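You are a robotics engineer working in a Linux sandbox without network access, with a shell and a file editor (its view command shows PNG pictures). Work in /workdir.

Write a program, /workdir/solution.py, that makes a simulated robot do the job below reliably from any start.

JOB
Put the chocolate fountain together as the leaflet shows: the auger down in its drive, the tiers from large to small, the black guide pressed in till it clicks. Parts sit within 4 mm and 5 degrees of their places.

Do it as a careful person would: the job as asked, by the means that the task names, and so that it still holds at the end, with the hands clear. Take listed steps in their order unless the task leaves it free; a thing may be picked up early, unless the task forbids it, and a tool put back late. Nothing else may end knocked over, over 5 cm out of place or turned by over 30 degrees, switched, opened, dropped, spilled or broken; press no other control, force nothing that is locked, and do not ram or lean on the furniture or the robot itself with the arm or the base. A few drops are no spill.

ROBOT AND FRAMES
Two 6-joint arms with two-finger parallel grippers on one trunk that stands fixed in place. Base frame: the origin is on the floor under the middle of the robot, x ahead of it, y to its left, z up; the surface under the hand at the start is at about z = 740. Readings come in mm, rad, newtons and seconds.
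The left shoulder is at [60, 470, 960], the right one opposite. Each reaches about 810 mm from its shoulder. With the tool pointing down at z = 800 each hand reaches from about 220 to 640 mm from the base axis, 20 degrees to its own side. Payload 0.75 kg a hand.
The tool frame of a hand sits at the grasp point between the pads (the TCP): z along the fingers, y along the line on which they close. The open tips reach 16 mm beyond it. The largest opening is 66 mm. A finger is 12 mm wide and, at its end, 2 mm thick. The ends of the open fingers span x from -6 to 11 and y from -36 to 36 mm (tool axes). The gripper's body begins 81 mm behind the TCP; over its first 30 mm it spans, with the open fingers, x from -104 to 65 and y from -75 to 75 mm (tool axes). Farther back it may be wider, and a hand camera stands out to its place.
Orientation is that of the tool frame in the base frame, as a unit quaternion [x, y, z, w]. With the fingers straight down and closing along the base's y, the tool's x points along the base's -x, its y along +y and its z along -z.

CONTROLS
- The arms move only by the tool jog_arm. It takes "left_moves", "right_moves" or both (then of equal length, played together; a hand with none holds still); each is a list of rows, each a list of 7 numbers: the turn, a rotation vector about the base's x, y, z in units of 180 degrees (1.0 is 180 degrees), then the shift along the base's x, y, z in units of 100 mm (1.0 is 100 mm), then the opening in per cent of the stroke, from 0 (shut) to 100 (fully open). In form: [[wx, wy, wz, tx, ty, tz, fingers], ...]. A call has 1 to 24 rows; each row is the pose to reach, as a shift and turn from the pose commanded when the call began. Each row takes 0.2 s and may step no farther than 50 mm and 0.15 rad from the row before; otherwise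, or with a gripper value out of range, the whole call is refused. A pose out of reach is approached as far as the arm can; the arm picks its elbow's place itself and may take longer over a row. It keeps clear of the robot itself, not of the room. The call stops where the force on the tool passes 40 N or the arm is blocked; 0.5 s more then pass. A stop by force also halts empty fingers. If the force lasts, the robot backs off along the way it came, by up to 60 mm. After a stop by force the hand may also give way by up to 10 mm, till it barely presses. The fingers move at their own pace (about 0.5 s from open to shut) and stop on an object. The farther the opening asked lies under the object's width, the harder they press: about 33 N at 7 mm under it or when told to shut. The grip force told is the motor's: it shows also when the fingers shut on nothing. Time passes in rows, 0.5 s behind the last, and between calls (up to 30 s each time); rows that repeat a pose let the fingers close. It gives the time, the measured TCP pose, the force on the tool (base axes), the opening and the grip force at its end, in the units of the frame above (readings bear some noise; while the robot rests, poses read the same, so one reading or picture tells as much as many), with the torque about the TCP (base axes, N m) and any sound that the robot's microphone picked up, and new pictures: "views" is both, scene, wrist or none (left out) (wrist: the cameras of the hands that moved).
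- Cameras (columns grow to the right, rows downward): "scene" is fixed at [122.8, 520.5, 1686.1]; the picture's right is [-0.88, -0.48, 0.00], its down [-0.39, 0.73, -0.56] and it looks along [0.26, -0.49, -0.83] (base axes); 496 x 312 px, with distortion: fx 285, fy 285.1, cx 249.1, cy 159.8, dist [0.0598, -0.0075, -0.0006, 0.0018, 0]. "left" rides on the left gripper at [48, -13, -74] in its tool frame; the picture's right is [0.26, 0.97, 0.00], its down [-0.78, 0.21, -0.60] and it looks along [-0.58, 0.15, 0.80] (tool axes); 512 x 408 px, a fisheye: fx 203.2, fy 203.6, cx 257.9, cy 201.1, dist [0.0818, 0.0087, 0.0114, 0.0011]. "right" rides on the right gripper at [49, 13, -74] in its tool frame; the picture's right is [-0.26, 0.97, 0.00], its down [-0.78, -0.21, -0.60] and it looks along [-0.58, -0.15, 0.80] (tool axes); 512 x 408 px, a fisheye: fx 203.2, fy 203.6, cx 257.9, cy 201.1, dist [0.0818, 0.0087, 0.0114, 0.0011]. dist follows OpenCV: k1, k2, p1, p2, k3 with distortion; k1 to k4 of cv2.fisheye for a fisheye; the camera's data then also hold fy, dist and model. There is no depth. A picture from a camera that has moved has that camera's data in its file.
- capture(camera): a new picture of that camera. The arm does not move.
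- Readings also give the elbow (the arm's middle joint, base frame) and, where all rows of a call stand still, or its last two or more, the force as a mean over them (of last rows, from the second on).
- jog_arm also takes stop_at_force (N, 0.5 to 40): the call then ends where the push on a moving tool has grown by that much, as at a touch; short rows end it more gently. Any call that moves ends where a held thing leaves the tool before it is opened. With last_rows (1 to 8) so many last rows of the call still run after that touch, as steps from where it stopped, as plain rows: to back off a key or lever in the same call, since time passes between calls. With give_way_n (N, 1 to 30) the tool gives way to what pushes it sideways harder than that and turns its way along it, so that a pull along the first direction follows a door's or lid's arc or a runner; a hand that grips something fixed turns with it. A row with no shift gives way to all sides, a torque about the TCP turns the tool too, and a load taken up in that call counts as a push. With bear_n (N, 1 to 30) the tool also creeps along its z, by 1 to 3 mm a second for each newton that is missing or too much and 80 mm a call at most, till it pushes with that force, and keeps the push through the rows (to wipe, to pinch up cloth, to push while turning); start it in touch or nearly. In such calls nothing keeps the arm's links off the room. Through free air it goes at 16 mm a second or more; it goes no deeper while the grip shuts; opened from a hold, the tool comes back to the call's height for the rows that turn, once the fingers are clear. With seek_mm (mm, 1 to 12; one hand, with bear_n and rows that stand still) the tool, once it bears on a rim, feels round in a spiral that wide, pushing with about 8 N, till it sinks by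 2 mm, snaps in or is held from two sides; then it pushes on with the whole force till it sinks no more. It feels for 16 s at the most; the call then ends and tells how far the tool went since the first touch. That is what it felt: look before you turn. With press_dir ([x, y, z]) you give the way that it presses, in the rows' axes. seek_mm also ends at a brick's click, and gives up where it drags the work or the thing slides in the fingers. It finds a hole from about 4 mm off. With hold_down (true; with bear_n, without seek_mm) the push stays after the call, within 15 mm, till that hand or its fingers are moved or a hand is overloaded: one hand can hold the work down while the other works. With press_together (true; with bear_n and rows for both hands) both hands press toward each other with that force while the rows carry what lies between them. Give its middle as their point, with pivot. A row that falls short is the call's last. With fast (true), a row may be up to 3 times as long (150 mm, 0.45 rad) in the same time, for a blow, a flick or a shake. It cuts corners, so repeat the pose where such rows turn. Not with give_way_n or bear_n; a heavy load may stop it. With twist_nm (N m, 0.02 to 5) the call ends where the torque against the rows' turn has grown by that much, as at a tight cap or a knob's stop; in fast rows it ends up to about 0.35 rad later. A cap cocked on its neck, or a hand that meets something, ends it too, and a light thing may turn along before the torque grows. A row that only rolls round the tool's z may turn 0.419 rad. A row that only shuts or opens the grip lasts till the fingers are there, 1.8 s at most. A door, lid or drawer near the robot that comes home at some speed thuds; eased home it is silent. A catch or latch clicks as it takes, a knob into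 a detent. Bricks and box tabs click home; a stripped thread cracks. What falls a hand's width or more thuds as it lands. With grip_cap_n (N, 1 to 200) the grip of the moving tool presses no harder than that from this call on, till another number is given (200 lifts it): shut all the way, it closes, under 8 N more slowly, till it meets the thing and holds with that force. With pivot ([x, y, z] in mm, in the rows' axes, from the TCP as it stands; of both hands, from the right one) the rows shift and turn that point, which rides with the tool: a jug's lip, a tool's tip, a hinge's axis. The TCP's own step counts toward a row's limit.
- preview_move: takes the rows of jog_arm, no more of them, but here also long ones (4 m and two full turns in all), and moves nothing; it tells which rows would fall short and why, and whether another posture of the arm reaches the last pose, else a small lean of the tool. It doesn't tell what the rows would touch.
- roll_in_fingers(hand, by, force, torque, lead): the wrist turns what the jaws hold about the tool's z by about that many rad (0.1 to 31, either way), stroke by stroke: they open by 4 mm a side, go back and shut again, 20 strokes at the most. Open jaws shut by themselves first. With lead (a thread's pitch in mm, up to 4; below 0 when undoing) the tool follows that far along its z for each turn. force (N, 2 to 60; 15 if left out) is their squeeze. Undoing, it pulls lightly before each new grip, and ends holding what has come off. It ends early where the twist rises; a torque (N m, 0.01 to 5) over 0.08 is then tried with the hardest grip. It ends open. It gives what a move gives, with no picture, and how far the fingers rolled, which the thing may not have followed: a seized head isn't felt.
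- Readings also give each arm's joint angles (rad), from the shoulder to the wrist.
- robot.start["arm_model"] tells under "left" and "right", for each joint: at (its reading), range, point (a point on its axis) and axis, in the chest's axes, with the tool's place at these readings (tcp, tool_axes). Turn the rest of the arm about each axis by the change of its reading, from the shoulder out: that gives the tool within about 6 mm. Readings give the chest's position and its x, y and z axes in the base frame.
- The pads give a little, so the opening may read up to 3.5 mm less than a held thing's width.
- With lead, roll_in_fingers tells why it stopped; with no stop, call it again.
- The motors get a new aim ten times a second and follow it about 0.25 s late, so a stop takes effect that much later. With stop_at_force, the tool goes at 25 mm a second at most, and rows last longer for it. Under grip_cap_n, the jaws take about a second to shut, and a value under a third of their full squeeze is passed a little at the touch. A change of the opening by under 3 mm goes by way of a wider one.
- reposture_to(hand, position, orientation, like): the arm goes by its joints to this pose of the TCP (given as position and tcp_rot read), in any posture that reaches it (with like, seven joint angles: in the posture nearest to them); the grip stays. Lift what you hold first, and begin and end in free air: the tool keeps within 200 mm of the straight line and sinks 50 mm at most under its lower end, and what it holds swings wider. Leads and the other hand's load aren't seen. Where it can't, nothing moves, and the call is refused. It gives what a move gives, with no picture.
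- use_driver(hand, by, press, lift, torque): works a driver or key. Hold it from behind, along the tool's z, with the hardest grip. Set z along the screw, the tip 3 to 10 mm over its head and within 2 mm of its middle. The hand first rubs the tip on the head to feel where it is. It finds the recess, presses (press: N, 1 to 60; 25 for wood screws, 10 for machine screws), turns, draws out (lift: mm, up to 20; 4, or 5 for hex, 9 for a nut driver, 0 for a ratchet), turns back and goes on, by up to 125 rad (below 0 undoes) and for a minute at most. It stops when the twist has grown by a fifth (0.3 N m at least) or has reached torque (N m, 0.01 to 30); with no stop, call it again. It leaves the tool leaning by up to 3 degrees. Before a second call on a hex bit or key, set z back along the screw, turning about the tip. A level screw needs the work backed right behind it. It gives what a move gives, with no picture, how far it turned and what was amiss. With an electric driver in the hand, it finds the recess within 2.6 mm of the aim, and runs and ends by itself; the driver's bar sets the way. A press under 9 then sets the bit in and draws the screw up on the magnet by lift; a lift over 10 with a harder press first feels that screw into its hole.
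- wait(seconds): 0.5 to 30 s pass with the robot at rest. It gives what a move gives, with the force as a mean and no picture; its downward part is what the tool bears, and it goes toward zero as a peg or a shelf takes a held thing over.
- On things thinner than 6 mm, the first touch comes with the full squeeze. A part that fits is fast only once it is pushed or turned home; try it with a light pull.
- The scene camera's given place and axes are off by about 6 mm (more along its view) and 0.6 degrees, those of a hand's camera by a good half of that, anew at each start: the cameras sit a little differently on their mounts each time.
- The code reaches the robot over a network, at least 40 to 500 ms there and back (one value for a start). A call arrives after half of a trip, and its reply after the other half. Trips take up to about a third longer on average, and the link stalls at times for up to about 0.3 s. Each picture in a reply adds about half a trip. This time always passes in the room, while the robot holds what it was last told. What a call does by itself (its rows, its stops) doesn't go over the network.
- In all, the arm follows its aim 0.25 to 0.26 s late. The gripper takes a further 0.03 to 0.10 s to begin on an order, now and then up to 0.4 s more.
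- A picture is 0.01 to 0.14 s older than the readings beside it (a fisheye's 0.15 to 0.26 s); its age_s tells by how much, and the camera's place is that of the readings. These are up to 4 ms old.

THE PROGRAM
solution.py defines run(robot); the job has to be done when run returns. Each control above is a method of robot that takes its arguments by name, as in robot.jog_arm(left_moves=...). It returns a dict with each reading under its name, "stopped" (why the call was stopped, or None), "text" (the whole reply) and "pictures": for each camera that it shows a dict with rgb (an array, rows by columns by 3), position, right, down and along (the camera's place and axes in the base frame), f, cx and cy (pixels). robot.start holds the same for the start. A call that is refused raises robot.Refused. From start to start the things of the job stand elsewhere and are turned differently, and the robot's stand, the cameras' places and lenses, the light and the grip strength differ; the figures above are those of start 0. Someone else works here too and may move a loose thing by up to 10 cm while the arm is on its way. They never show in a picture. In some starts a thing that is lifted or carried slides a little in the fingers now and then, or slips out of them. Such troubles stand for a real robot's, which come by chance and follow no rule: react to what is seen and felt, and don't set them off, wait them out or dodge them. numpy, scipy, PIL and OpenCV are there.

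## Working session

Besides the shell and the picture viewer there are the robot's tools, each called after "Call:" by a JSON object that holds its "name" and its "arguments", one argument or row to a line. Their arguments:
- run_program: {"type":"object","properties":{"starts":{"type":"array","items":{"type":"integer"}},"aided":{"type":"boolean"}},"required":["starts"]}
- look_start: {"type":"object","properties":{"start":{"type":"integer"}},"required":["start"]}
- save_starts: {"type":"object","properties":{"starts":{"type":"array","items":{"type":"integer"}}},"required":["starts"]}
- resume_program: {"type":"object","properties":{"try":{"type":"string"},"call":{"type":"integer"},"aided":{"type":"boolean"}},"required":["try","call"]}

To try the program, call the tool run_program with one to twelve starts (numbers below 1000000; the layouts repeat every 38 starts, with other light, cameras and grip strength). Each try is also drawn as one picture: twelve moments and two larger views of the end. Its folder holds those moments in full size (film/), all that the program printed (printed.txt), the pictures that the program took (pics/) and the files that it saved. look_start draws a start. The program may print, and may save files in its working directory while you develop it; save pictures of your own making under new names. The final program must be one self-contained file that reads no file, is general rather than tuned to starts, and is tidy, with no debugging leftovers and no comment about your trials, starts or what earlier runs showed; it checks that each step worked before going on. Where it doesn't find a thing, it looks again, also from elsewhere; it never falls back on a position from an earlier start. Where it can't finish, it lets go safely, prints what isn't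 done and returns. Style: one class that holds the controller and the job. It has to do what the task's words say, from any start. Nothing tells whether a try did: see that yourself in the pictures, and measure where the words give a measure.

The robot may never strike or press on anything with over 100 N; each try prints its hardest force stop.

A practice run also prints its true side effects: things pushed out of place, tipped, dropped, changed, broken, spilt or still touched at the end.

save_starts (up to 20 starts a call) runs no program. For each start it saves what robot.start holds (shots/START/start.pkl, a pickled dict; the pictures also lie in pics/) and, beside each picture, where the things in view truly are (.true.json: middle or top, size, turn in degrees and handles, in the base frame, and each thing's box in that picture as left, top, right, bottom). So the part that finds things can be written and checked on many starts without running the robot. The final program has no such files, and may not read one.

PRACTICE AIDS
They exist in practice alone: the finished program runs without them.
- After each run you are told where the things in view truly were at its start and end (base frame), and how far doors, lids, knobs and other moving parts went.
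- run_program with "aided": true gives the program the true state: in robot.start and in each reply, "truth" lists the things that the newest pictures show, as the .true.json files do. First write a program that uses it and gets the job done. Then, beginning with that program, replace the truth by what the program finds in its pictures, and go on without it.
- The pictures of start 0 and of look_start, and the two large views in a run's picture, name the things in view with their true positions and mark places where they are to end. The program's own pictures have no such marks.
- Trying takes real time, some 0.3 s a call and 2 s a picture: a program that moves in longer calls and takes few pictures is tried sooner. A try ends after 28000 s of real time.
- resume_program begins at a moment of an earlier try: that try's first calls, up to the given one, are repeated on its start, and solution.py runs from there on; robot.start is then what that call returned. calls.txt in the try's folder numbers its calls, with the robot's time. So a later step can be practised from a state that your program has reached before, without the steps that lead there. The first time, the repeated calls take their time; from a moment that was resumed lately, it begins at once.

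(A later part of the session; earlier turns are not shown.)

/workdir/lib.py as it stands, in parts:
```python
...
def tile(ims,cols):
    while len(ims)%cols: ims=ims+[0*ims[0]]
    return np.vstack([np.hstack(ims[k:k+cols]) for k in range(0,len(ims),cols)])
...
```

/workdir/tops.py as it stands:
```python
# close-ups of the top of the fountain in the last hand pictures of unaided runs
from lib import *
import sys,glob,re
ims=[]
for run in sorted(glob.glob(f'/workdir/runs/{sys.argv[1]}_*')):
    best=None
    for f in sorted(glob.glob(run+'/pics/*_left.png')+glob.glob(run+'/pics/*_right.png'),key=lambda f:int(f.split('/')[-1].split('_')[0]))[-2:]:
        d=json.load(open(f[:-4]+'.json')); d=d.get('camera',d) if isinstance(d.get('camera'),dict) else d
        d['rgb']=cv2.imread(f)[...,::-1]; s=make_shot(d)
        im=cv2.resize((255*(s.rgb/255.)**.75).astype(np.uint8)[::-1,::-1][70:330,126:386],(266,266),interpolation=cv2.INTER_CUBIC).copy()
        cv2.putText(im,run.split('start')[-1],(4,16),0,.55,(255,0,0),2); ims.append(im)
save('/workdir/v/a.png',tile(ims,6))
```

View /workdir/v/a.png

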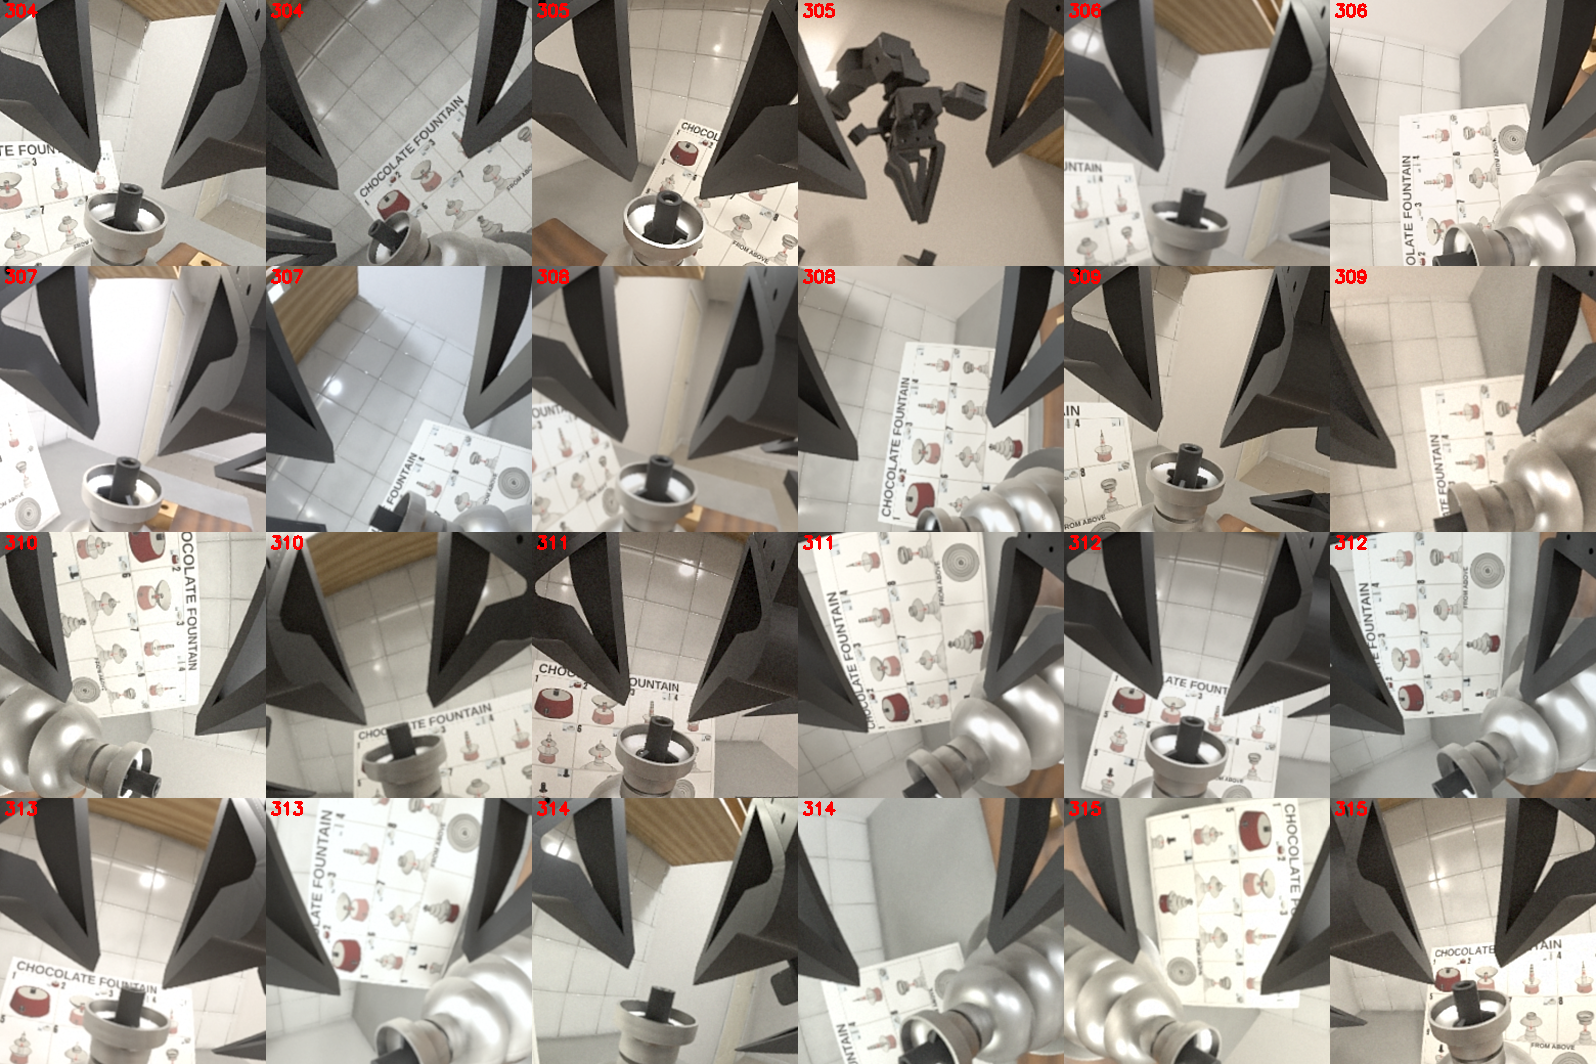

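```bash
cd /workdir; python - <<'E'
import glob,re
for r in ('033_start309','033_start315'):
    f=sorted(glob.glob(f'runs/{r}/pics/*_scene.png'),key=lambda f:int(f.split('/')[-1].split('_')[0]))
    print(r,[x.split('/')[-1] for x in f])
E
```

```text
033_start309 ['000_scene.png', '011_scene.png', '020_scene.png', '029_scene.png', '255_scene.png', '262_scene.png', '269_scene.png']
033_start315 ['000_scene.png', '011_scene.png', '020_scene.png', '029_scene.png', '366_scene.png', '373_scene.png', '380_scene.png']
```

Call:
{"name": "run_program", "arguments": {
  "starts": [316,317,318,319,320,321,322,323,324,325,326,327]
}}

```text
start 316: the program ran to its end; ended at 1013 s after 537 calls; force stops 0; side effects: none; picture: runs/034_start316/film.png
truly, at the start (base frame, mm): fountain base middle [519.0, 133.0, 802.0], turned -90.0 degrees; fountain basin middle [490.0, 348.0, 773.0], turned -90.0 degrees; fountain column middle [562.0, -54.0, 846.0], turned -37.0 degrees; fountain auger middle [513.0, -182.0, 861.0], turned -90.0 degrees; large tier middle [370.0, -258.0, 775.0], turned 73.0 degrees; middle tier middle [385.0, -50.0, 772.0], turned -87.0 degrees; small tier middle [296.0, 274.0, 771.0], turned -59.0 degrees; fountain crown middle [343.0, 435.0, 768.0], turned 26.0 degrees; auger guide middle [521.0, 14.0, 771.0], turned -159.0 degrees; auger holder middle [513.0, -182.0, 776.0], turned -90.0 degrees; walnut serving board middle [439.0, 133.0, 747.0], turned -90.0 degrees
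truly, at the end (base frame, mm): fountain base middle [519.0, 133.0, 802.0], turned -90.0 degrees; fountain basin middle [525.0, 133.0, 848.0], turned -101.0 degrees; fountain column middle [525.0, 133.0, 924.0], turned 8.0 degrees; large tier middle [525.0, 133.0, 903.0], turned 22.0 degrees; middle tier middle [526.0, 133.0, 945.0], turned -65.0 degrees; small tier middle [526.0, 133.0, 984.0], turned 9.0 degrees; fountain crown middle [526.0, 133.0, 1019.0], turned -72.0 degrees; auger guide middle [527.0, 129.0, 1031.0], turned -72.0 degrees
The fountain is assembled and its guide has clicked.

start 317: the program ran to its end; ended at 935 s after 474 calls; force stops 0; side effects: none; picture: runs/034_start317/film.png
truly, at the start (base frame, mm): fountain base middle [580.0, 195.0, 802.0], turned -89.0 degrees; fountain basin middle [493.0, 502.0, 773.0], turned 1.0 degrees; fountain column middle [587.0, 44.0, 846.0], turned 151.0 degrees; fountain auger middle [581.0, -120.0, 861.0], turned -89.0 degrees; large tier middle [442.0, -212.0, 775.0], turned -86.0 degrees; middle tier middle [404.0, 37.0, 772.0], turned 89.0 degrees; small tier middle [426.0, 290.0, 771.0], turned -162.0 degrees; fountain crown middle [329.0, 428.0, 768.0], turned 48.0 degrees; auger guide middle [363.0, 134.0, 771.0], turned 80.0 degrees; walnut serving board middle [500.0, 193.0, 747.0], turned -89.0 degrees; auger holder middle [581.0, -120.0, 776.0], turned -89.0 degrees
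truly, at the end (base frame, mm): fountain base middle [580.0, 195.0, 802.0], turned -89.0 degrees; fountain basin middle [586.0, 194.0, 848.0], turned -14.0 degrees; fountain column middle [586.0, 194.0, 924.0], turned 135.0 degrees; large tier middle [586.0, 194.0, 903.0], turned -42.0 degrees; middle tier middle [586.0, 194.0, 945.0], turned 89.0 degrees; small tier middle [586.0, 194.0, 984.0], turned -119.0 degrees; fountain crown middle [586.0, 194.0, 1019.0], turned -28.0 degrees; auger guide middle [588.0, 197.0, 1031.0], turned 57.0 degrees
The fountain is assembled and its guide has clicked.

start 318: the program ran to its end; ended at 907 s after 488 calls; force stops 0; side effects: none; picture: runs/034_start318/film.png
truly, at the start (base frame, mm): fountain base middle [566.0, 85.0, 802.0], turned -168.0 degrees; fountain basin middle [527.0, 356.0, 773.0], turned 91.0 degrees; fountain column middle [577.0, -284.0, 846.0], turned -141.0 degrees; fountain auger middle [548.0, -205.0, 861.0], turned -90.0 degrees; large tier middle [394.0, -250.0, 775.0], turned -19.0 degrees; middle tier middle [347.0, -13.0, 772.0], turned -38.0 degrees; small tier middle [368.0, 240.0, 771.0], turned -90.0 degrees; fountain crown middle [317.0, 342.0, 768.0], turned -66.0 degrees; auger guide middle [390.0, 125.0, 771.0], turned -178.0 degrees; walnut serving board middle [473.0, 110.0, 747.0], turned -90.0 degrees; auger holder middle [548.0, -205.0, 776.0], turned -90.0 degrees
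truly, at the end (base frame, mm): fountain base middle [566.0, 85.0, 802.0], turned -168.0 degrees; fountain basin middle [567.0, 81.0, 848.0], turned 88.0 degrees; fountain column middle [568.0, 81.0, 924.0], turned -132.0 degrees; large tier middle [568.0, 81.0, 903.0], turned 29.0 degrees; middle tier middle [568.0, 81.0, 945.0], turned -17.0 degrees; small tier middle [567.0, 81.0, 984.0], turned -11.0 degrees; fountain crown middle [568.0, 81.0, 1019.0], turned -152.0 degrees; auger guide middle [565.0, 84.0, 1031.0], turned 135.0 degrees
The fountain is assembled and its guide has clicked.

start 319: the program ran to its end; ended at 943 s after 449 calls; force stops 0; side effects: none; picture: runs/034_start319/film.png
truly, at the start (base frame, mm): fountain base middle [567.0, 219.0, 802.0], turned -87.0 degrees; fountain basin middle [552.0, 507.0, 773.0], turned -154.0 degrees; fountain column middle [632.0, 63.0, 846.0], turned -174.0 degrees; fountain auger middle [581.0, -96.0, 861.0], turned -87.0 degrees; large tier middle [425.0, -140.0, 775.0], turned -119.0 degrees; middle tier middle [395.0, 61.0, 772.0], turned 122.0 degrees; small tier middle [336.0, 209.0, 771.0], turned -165.0 degrees; fountain crown middle [322.0, 504.0, 768.0], turned -111.0 degrees; auger guide middle [438.0, 199.0, 771.0], turned -2.0 degrees; auger holder middle [581.0, -96.0, 776.0], turned -87.0 degrees; walnut serving board middle [487.0, 214.0, 747.0], turned -87.0 degrees
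truly, at the end (base frame, mm): fountain base middle [567.0, 219.0, 802.0], turned -87.0 degrees; fountain basin middle [573.0, 220.0, 848.0], turned -179.0 degrees; fountain column middle [573.0, 220.0, 924.0], turned -130.0 degrees; large tier middle [573.0, 220.0, 903.0], turned -109.0 degrees; middle tier middle [573.0, 219.0, 945.0], turned 124.0 degrees; small tier middle [573.0, 219.0, 984.0], turned 149.0 degrees; fountain crown middle [573.0, 220.0, 1019.0], turned 150.0 degrees; auger guide middle [576.0, 219.0, 1031.0], turned -24.0 degrees
The fountain is assembled and its guide has clicked.

start 320: the program ran to its end; ended at 920 s after 488 calls; force stops 0; side effects: none; picture: runs/034_start320/film.png
truly, at the start (base frame, mm): fountain base middle [589.0, -73.0, 802.0], turned 176.0 degrees; fountain basin middle [582.0, 232.0, 773.0], turned 177.0 degrees; fountain column middle [652.0, -299.0, 846.0], turned 39.0 degrees; fountain auger middle [573.0, -316.0, 861.0], turned -88.0 degrees; large tier middle [400.0, -374.0, 775.0], turned 71.0 degrees; middle tier middle [419.0, -158.0, 772.0], turned -88.0 degrees; small tier middle [413.0, 139.0, 771.0], turned -17.0 degrees; fountain crown middle [385.0, 289.0, 768.0], turned -172.0 degrees; auger guide middle [395.0, 30.0, 771.0], turned 24.0 degrees; walnut serving board middle [490.0, -4.0, 747.0], turned -88.0 degrees; auger holder middle [573.0, -316.0, 776.0], turned -88.0 degrees
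truly, at the end (base frame, mm): fountain base middle [589.0, -73.0, 802.0], turned 176.0 degrees; fountain basin middle [589.0, -79.0, 848.0], turned -169.0 degrees; fountain column middle [588.0, -78.0, 924.0], turned 35.0 degrees; large tier middle [588.0, -78.0, 903.0], turned 149.0 degrees; middle tier middle [589.0, -78.0, 945.0], turned -132.0 degrees; small tier middle [589.0, -78.0, 984.0], turned -44.0 degrees; fountain crown middle [589.0, -78.0, 1019.0], turned 164.0 degrees; auger guide middle [592.0, -76.0, 1031.0], turned 31.0 degrees; auger holder middle [573.0, -316.0, 776.0], turned -88.0 degrees
The fountain is assembled and its guide has clicked.

start 321: the program ran to its end; ended at 836 s after 456 calls; force stops 0; side effects: none; picture: runs/034_start321/film.png
truly, at the start (base frame, mm): fountain base middle [570.0, 57.0, 802.0], turned -95.0 degrees; fountain basin middle [545.0, 398.0, 773.0], turned 58.0 degrees; fountain column middle [622.0, -103.0, 846.0], turned 170.0 degrees; fountain auger middle [539.0, -158.0, 861.0], turned -90.0 degrees; large tier middle [383.0, -188.0, 775.0], turned 94.0 degrees; middle tier middle [394.0, -31.0, 772.0], turned -101.0 degrees; small tier middle [328.0, 275.0, 771.0], turned 154.0 degrees; fountain crown middle [355.0, 472.0, 768.0], turned 139.0 degrees; auger guide middle [576.0, 208.0, 771.0], turned -110.0 degrees; walnut serving board middle [462.0, 157.0, 747.0], turned -90.0 degrees; auger holder middle [539.0, -158.0, 776.0], turned -90.0 degrees
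truly, at the end (base frame, mm): fountain base middle [570.0, 57.0, 802.0], turned -95.0 degrees; fountain basin middle [576.0, 56.0, 848.0], turned 55.0 degrees; fountain column middle [576.0, 56.0, 924.0], turned -151.0 degrees; large tier middle [576.0, 56.0, 903.0], turned 134.0 degrees; middle tier middle [576.0, 56.0, 945.0], turned -91.0 degrees; small tier middle [576.0, 56.0, 984.0], turned -129.0 degrees; fountain crown middle [576.0, 56.0, 1019.0], turned -173.0 degrees; auger guide middle [577.0, 52.0, 1031.0], turned -88.0 degrees
The fountain is assembled and its guide has clicked.

start 322: the program ran to its end; ended at 1250 s after 582 calls; force stops 0; side effects: none; picture: runs/034_start322/film.png
truly, at the start (base frame, mm): fountain base middle [593.0, 51.0, 802.0], turned -72.0 degrees; fountain basin middle [538.0, 312.0, 773.0], turned 2.0 degrees; fountain column middle [595.0, -121.0, 846.0], turned 4.0 degrees; fountain auger middle [548.0, -205.0, 861.0], turned -90.0 degrees; large tier middle [388.0, -215.0, 775.0], turned -155.0 degrees; middle tier middle [381.0, -18.0, 772.0], turned -58.0 degrees; small tier middle [332.0, 253.0, 771.0], turned -110.0 degrees; fountain crown middle [365.0, 414.0, 768.0], turned 76.0 degrees; auger guide middle [384.0, 94.0, 771.0], turned 147.0 degrees; walnut serving board middle [473.0, 110.0, 747.0], turned -90.0 degrees; auger holder middle [548.0, -205.0, 776.0], turned -90.0 degrees
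truly, at the end (base frame, mm): fountain base middle [593.0, 51.0, 802.0], turned -72.0 degrees; fountain basin middle [598.0, 53.0, 848.0], turned 8.0 degrees; fountain column middle [599.0, 53.0, 924.0], turned 31.0 degrees; large tier middle [599.0, 52.0, 903.0], turned -107.0 degrees; middle tier middle [599.0, 53.0, 945.0], turned -49.0 degrees; small tier middle [598.0, 53.0, 984.0], turned -27.0 degrees; fountain crown middle [598.0, 53.0, 1019.0], turned 126.0 degrees; auger guide middle [595.0, 52.0, 1031.0], turned -155.0 degrees
large: the right arm was stopped: stopped in row 10 (right hand): the held thing left the tool; the commanded pose is now the measured one
The fountain is assembled and its guide has clicked.

start 323: the program ran to its end; ended at 847 s after 439 calls; force stops 0; side effects: none; picture: runs/034_start323/film.png
truly, at the start (base frame, mm): fountain base middle [525.0, 72.0, 802.0], turned -88.0 degrees; fountain basin middle [488.0, 286.0, 773.0], turned -88.0 degrees; fountain column middle [613.0, -48.0, 846.0], turned 88.0 degrees; fountain auger middle [531.0, -243.0, 861.0], turned -88.0 degrees; large tier middle [332.0, -244.0, 775.0], turned 177.0 degrees; middle tier middle [316.0, -56.0, 772.0], turned -132.0 degrees; small tier middle [336.0, 195.0, 771.0], turned -88.0 degrees; fountain crown middle [353.0, 95.0, 768.0], turned 55.0 degrees; auger guide middle [279.0, 102.0, 771.0], turned -135.0 degrees; walnut serving board middle [445.0, 69.0, 747.0], turned -88.0 degrees; auger holder middle [531.0, -243.0, 776.0], turned -88.0 degrees
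truly, at the end (base frame, mm): fountain base middle [525.0, 72.0, 802.0], turned -88.0 degrees; fountain basin middle [531.0, 72.0, 848.0], turned -89.0 degrees; fountain column middle [530.0, 71.0, 924.0], turned 118.0 degrees; large tier middle [530.0, 72.0, 903.0], turned -86.0 degrees; middle tier middle [531.0, 71.0, 945.0], turned -109.0 degrees; small tier middle [530.0, 72.0, 984.0], turned -21.0 degrees; fountain crown middle [530.0, 71.0, 1019.0], turned 70.0 degrees; auger guide middle [531.0, 68.0, 1031.0], turned -68.0 degrees; auger holder middle [531.0, -243.0, 776.0], turned -88.0 degrees
The fountain is assembled and its guide has clicked.

start 324: the program ran to its end; ended at 1263 s after 544 calls; force stops 0; side effects: none; picture: runs/034_start324/film.png
truly, at the start (base frame, mm): fountain base middle [520.0, 129.0, 802.0], turned -89.0 degrees; fountain basin middle [521.0, 367.0, 773.0], turned -163.0 degrees; fountain column middle [499.0, -1.0, 846.0], turned -61.0 degrees; fountain auger middle [522.0, -186.0, 861.0], turned -89.0 degrees; large tier middle [333.0, -266.0, 775.0], turned 157.0 degrees; middle tier middle [334.0, -56.0, 772.0], turned -61.0 degrees; small tier middle [304.0, 256.0, 771.0], turned -171.0 degrees; fountain crown middle [281.0, 369.0, 768.0], turned -8.0 degrees; auger guide middle [396.0, 77.0, 771.0], turned 61.0 degrees; auger holder middle [522.0, -186.0, 776.0], turned -89.0 degrees; walnut serving board middle [440.0, 127.0, 747.0], turned -89.0 degrees
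truly, at the end (base frame, mm): fountain base middle [520.0, 128.0, 802.0], turned -89.0 degrees; fountain basin middle [526.0, 128.0, 848.0], turned -177.0 degrees; fountain column middle [527.0, 128.0, 924.0], turned -60.0 degrees; large tier middle [527.0, 127.0, 903.0], turned -127.0 degrees; middle tier middle [527.0, 128.0, 945.0], turned -53.0 degrees; small tier middle [527.0, 128.0, 984.0], turned -72.0 degrees; fountain crown middle [526.0, 128.0, 1019.0], turned 45.0 degrees; auger guide middle [527.0, 132.0, 1031.0], turned 79.0 degrees
guide: the guide is not where it was expected
The fountain is assembled and its guide has clicked.

start 325: the program ran to its end; ended at 1220 s after 630 calls; force stops 0; side effects: none; picture: runs/034_start325/film.png
truly, at the start (base frame, mm): fountain base middle [589.0, 10.0, 802.0], turned 19.0 degrees; fountain basin middle [558.0, 277.0, 773.0], turned 149.0 degrees; fountain column middle [601.0, -348.0, 846.0], turned -42.0 degrees; fountain auger middle [565.0, -271.0, 861.0], turned -89.0 degrees; large tier middle [420.0, -273.0, 775.0], turned -89.0 degrees; middle tier middle [413.0, -110.0, 772.0], turned -89.0 degrees; small tier middle [339.0, 147.0, 771.0], turned -95.0 degrees; fountain crown middle [431.0, 88.0, 768.0], turned 91.0 degrees; auger guide middle [319.0, 4.0, 771.0], turned 27.0 degrees; walnut serving board middle [487.0, 43.0, 747.0], turned -89.0 degrees; auger holder middle [565.0, -271.0, 776.0], turned -89.0 degrees
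truly, at the end (base frame, mm): fountain base middle [589.0, 10.0, 802.0], turned 19.0 degrees; fountain basin middle [586.0, 15.0, 848.0], turned 88.0 degrees; fountain column middle [586.0, 16.0, 924.0], turned -39.0 degrees; large tier middle [586.0, 16.0, 903.0], turned -34.0 degrees; middle tier middle [586.0, 16.0, 945.0], turned -71.0 degrees; small tier middle [586.0, 16.0, 984.0], turned -57.0 degrees; fountain crown middle [586.0, 16.0, 1019.0], turned 131.0 degrees; auger guide middle [586.0, 20.0, 1031.0], turned 100.0 degrees; auger holder middle [566.0, -271.0, 776.0], turned -89.0 degrees
basin: the basin is not where it was expected
small: the left arm was stopped: stopped in row 11 (left hand): the held thing left the tool; the commanded pose is now the measured one
crown: the crown or the base is nowhere to be seen
crown: the left arm was stopped: stopped in row 10 (left hand): the held thing left the tool; the commanded pose is now the measured one
The fountain is assembled and its guide has clicked.

start 326: the program ran to its end; ended at 929 s after 514 calls; force stops 0; side effects: none; picture: runs/034_start326/film.png
truly, at the start (base frame, mm): fountain base middle [575.0, 109.0, 802.0], turned -177.0 degrees; fountain basin middle [561.0, 345.0, 773.0], turned -69.0 degrees; fountain column middle [551.0, -30.0, 846.0], turned -141.0 degrees; fountain auger middle [533.0, -192.0, 861.0], turned -90.0 degrees; large tier middle [381.0, -248.0, 775.0], turned -113.0 degrees; middle tier middle [347.0, -16.0, 772.0], turned -30.0 degrees; small tier middle [316.0, 231.0, 771.0], turned -44.0 degrees; fountain crown middle [294.0, 396.0, 768.0], turned 38.0 degrees; auger guide middle [297.0, 105.0, 771.0], turned -67.0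 degrees; auger holder middle [533.0, -192.0, 776.0], turned -90.0 degrees; walnut serving board middle [459.0, 124.0, 747.0], turned -90.0 degrees
truly, at the end (base frame, mm): fountain base middle [575.0, 109.0, 802.0], turned -177.0 degrees; fountain basin middle [575.0, 104.0, 848.0], turned -72.0 degrees; fountain column middle [576.0, 103.0, 924.0], turned -154.0 degrees; large tier middle [576.0, 103.0, 903.0], turned -59.0 degrees; middle tier middle [576.0, 103.0, 945.0], turned 2.0 degrees; small tier middle [576.0, 103.0, 984.0], turned 34.0 degrees; fountain crown middle [575.0, 104.0, 1019.0], turned -64.0 degrees; auger guide middle [579.0, 105.0, 1031.0], turned 18.0 degrees
The fountain is assembled and its guide has clicked.

start 327: the program ran to its end; ended at 784 s after 445 calls; force stops 0; side effects: none; picture: runs/034_start327/film.png
truly, at the start (base frame, mm): fountain base middle [528.0, 53.0, 802.0], turned -109.0 degrees; fountain basin middle [510.0, 299.0, 773.0], turned -21.0 degrees; fountain column middle [574.0, -160.0, 846.0], turned 0.0 degrees; fountain auger middle [496.0, -258.0, 861.0], turned -90.0 degrees; large tier middle [326.0, -274.0, 775.0], turned 22.0 degrees; middle tier middle [314.0, -83.0, 772.0], turned 151.0 degrees; small tier middle [296.0, 184.0, 771.0], turned 119.0 degrees; fountain crown middle [297.0, 367.0, 768.0], turned 129.0 degrees; auger guide middle [360.0, 64.0, 771.0], turned -31.0 degrees; walnut serving board middle [419.0, 56.0, 747.0], turned -90.0 degrees; auger holder middle [496.0, -258.0, 776.0], turned -90.0 degrees
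truly, at the end (base frame, mm): fountain base middle [528.0, 53.0, 802.0], turned -109.0 degrees; fountain basin middle [533.0, 52.0, 848.0], turned -17.0 degrees; fountain column middle [534.0, 51.0, 924.0], turned 32.0 degrees; large tier middle [534.0, 52.0, 903.0], turned -35.0 degrees; middle tier middle [534.0, 51.0, 945.0], turned 177.0 degrees; small tier middle [534.0, 51.0, 984.0], turned -169.0 degrees; fountain crown middle [534.0, 51.0, 1019.0], turned -169.0 degrees; auger guide middle [535.0, 48.0, 1031.0], turned -66.0 degrees; auger holder middle [497.0, -258.0, 776.0], turned -89.0 degrees
The fountain is assembled and its guide has clicked.
```

```bash
cd /workdir; python tops.py 034; python - <<'E'
import glob,cv2,numpy as np
from lib import tile
ims=[]
for r in ('033_start309','033_start315','034_start322','034_start324','034_start325'):
    f=sorted(glob.glob(f'runs/{r}/pics/*_scene.png'),key=lambda f:int(f.split('/')[-1].split('_')[0]))
    print(r,[x.split('/')[-1][:3] for x in f])
    pick=[f[3]]+f[6::3]
    for x in pick:
        im=cv2.imread(x)[0:312,60:460].copy(); cv2.putText(im,r[-3:]+' '+x.split('/')[-1][:3],(4,16),0,.55,(0,0,255),2); ims.append(im)
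cv2.imwrite('v/b.png',tile(ims,4))
E
```

```text
033_start309 ['000', '011', '020', '029', '255', '262', '269']
033_start315 ['000', '011', '020', '029', '366', '373', '380']
034_start322 ['000', '011', '020', '029', '285', '292', '299']
034_start324 ['000', '011', '020', '029', '536', '543', '550']
034_start325 ['000', '011', '020', '029', '048', '057', '066', '428', '435', '442', '449', '456', '463', '470', '477', '484', '534', '541', '548', '573', '580', '587']
```

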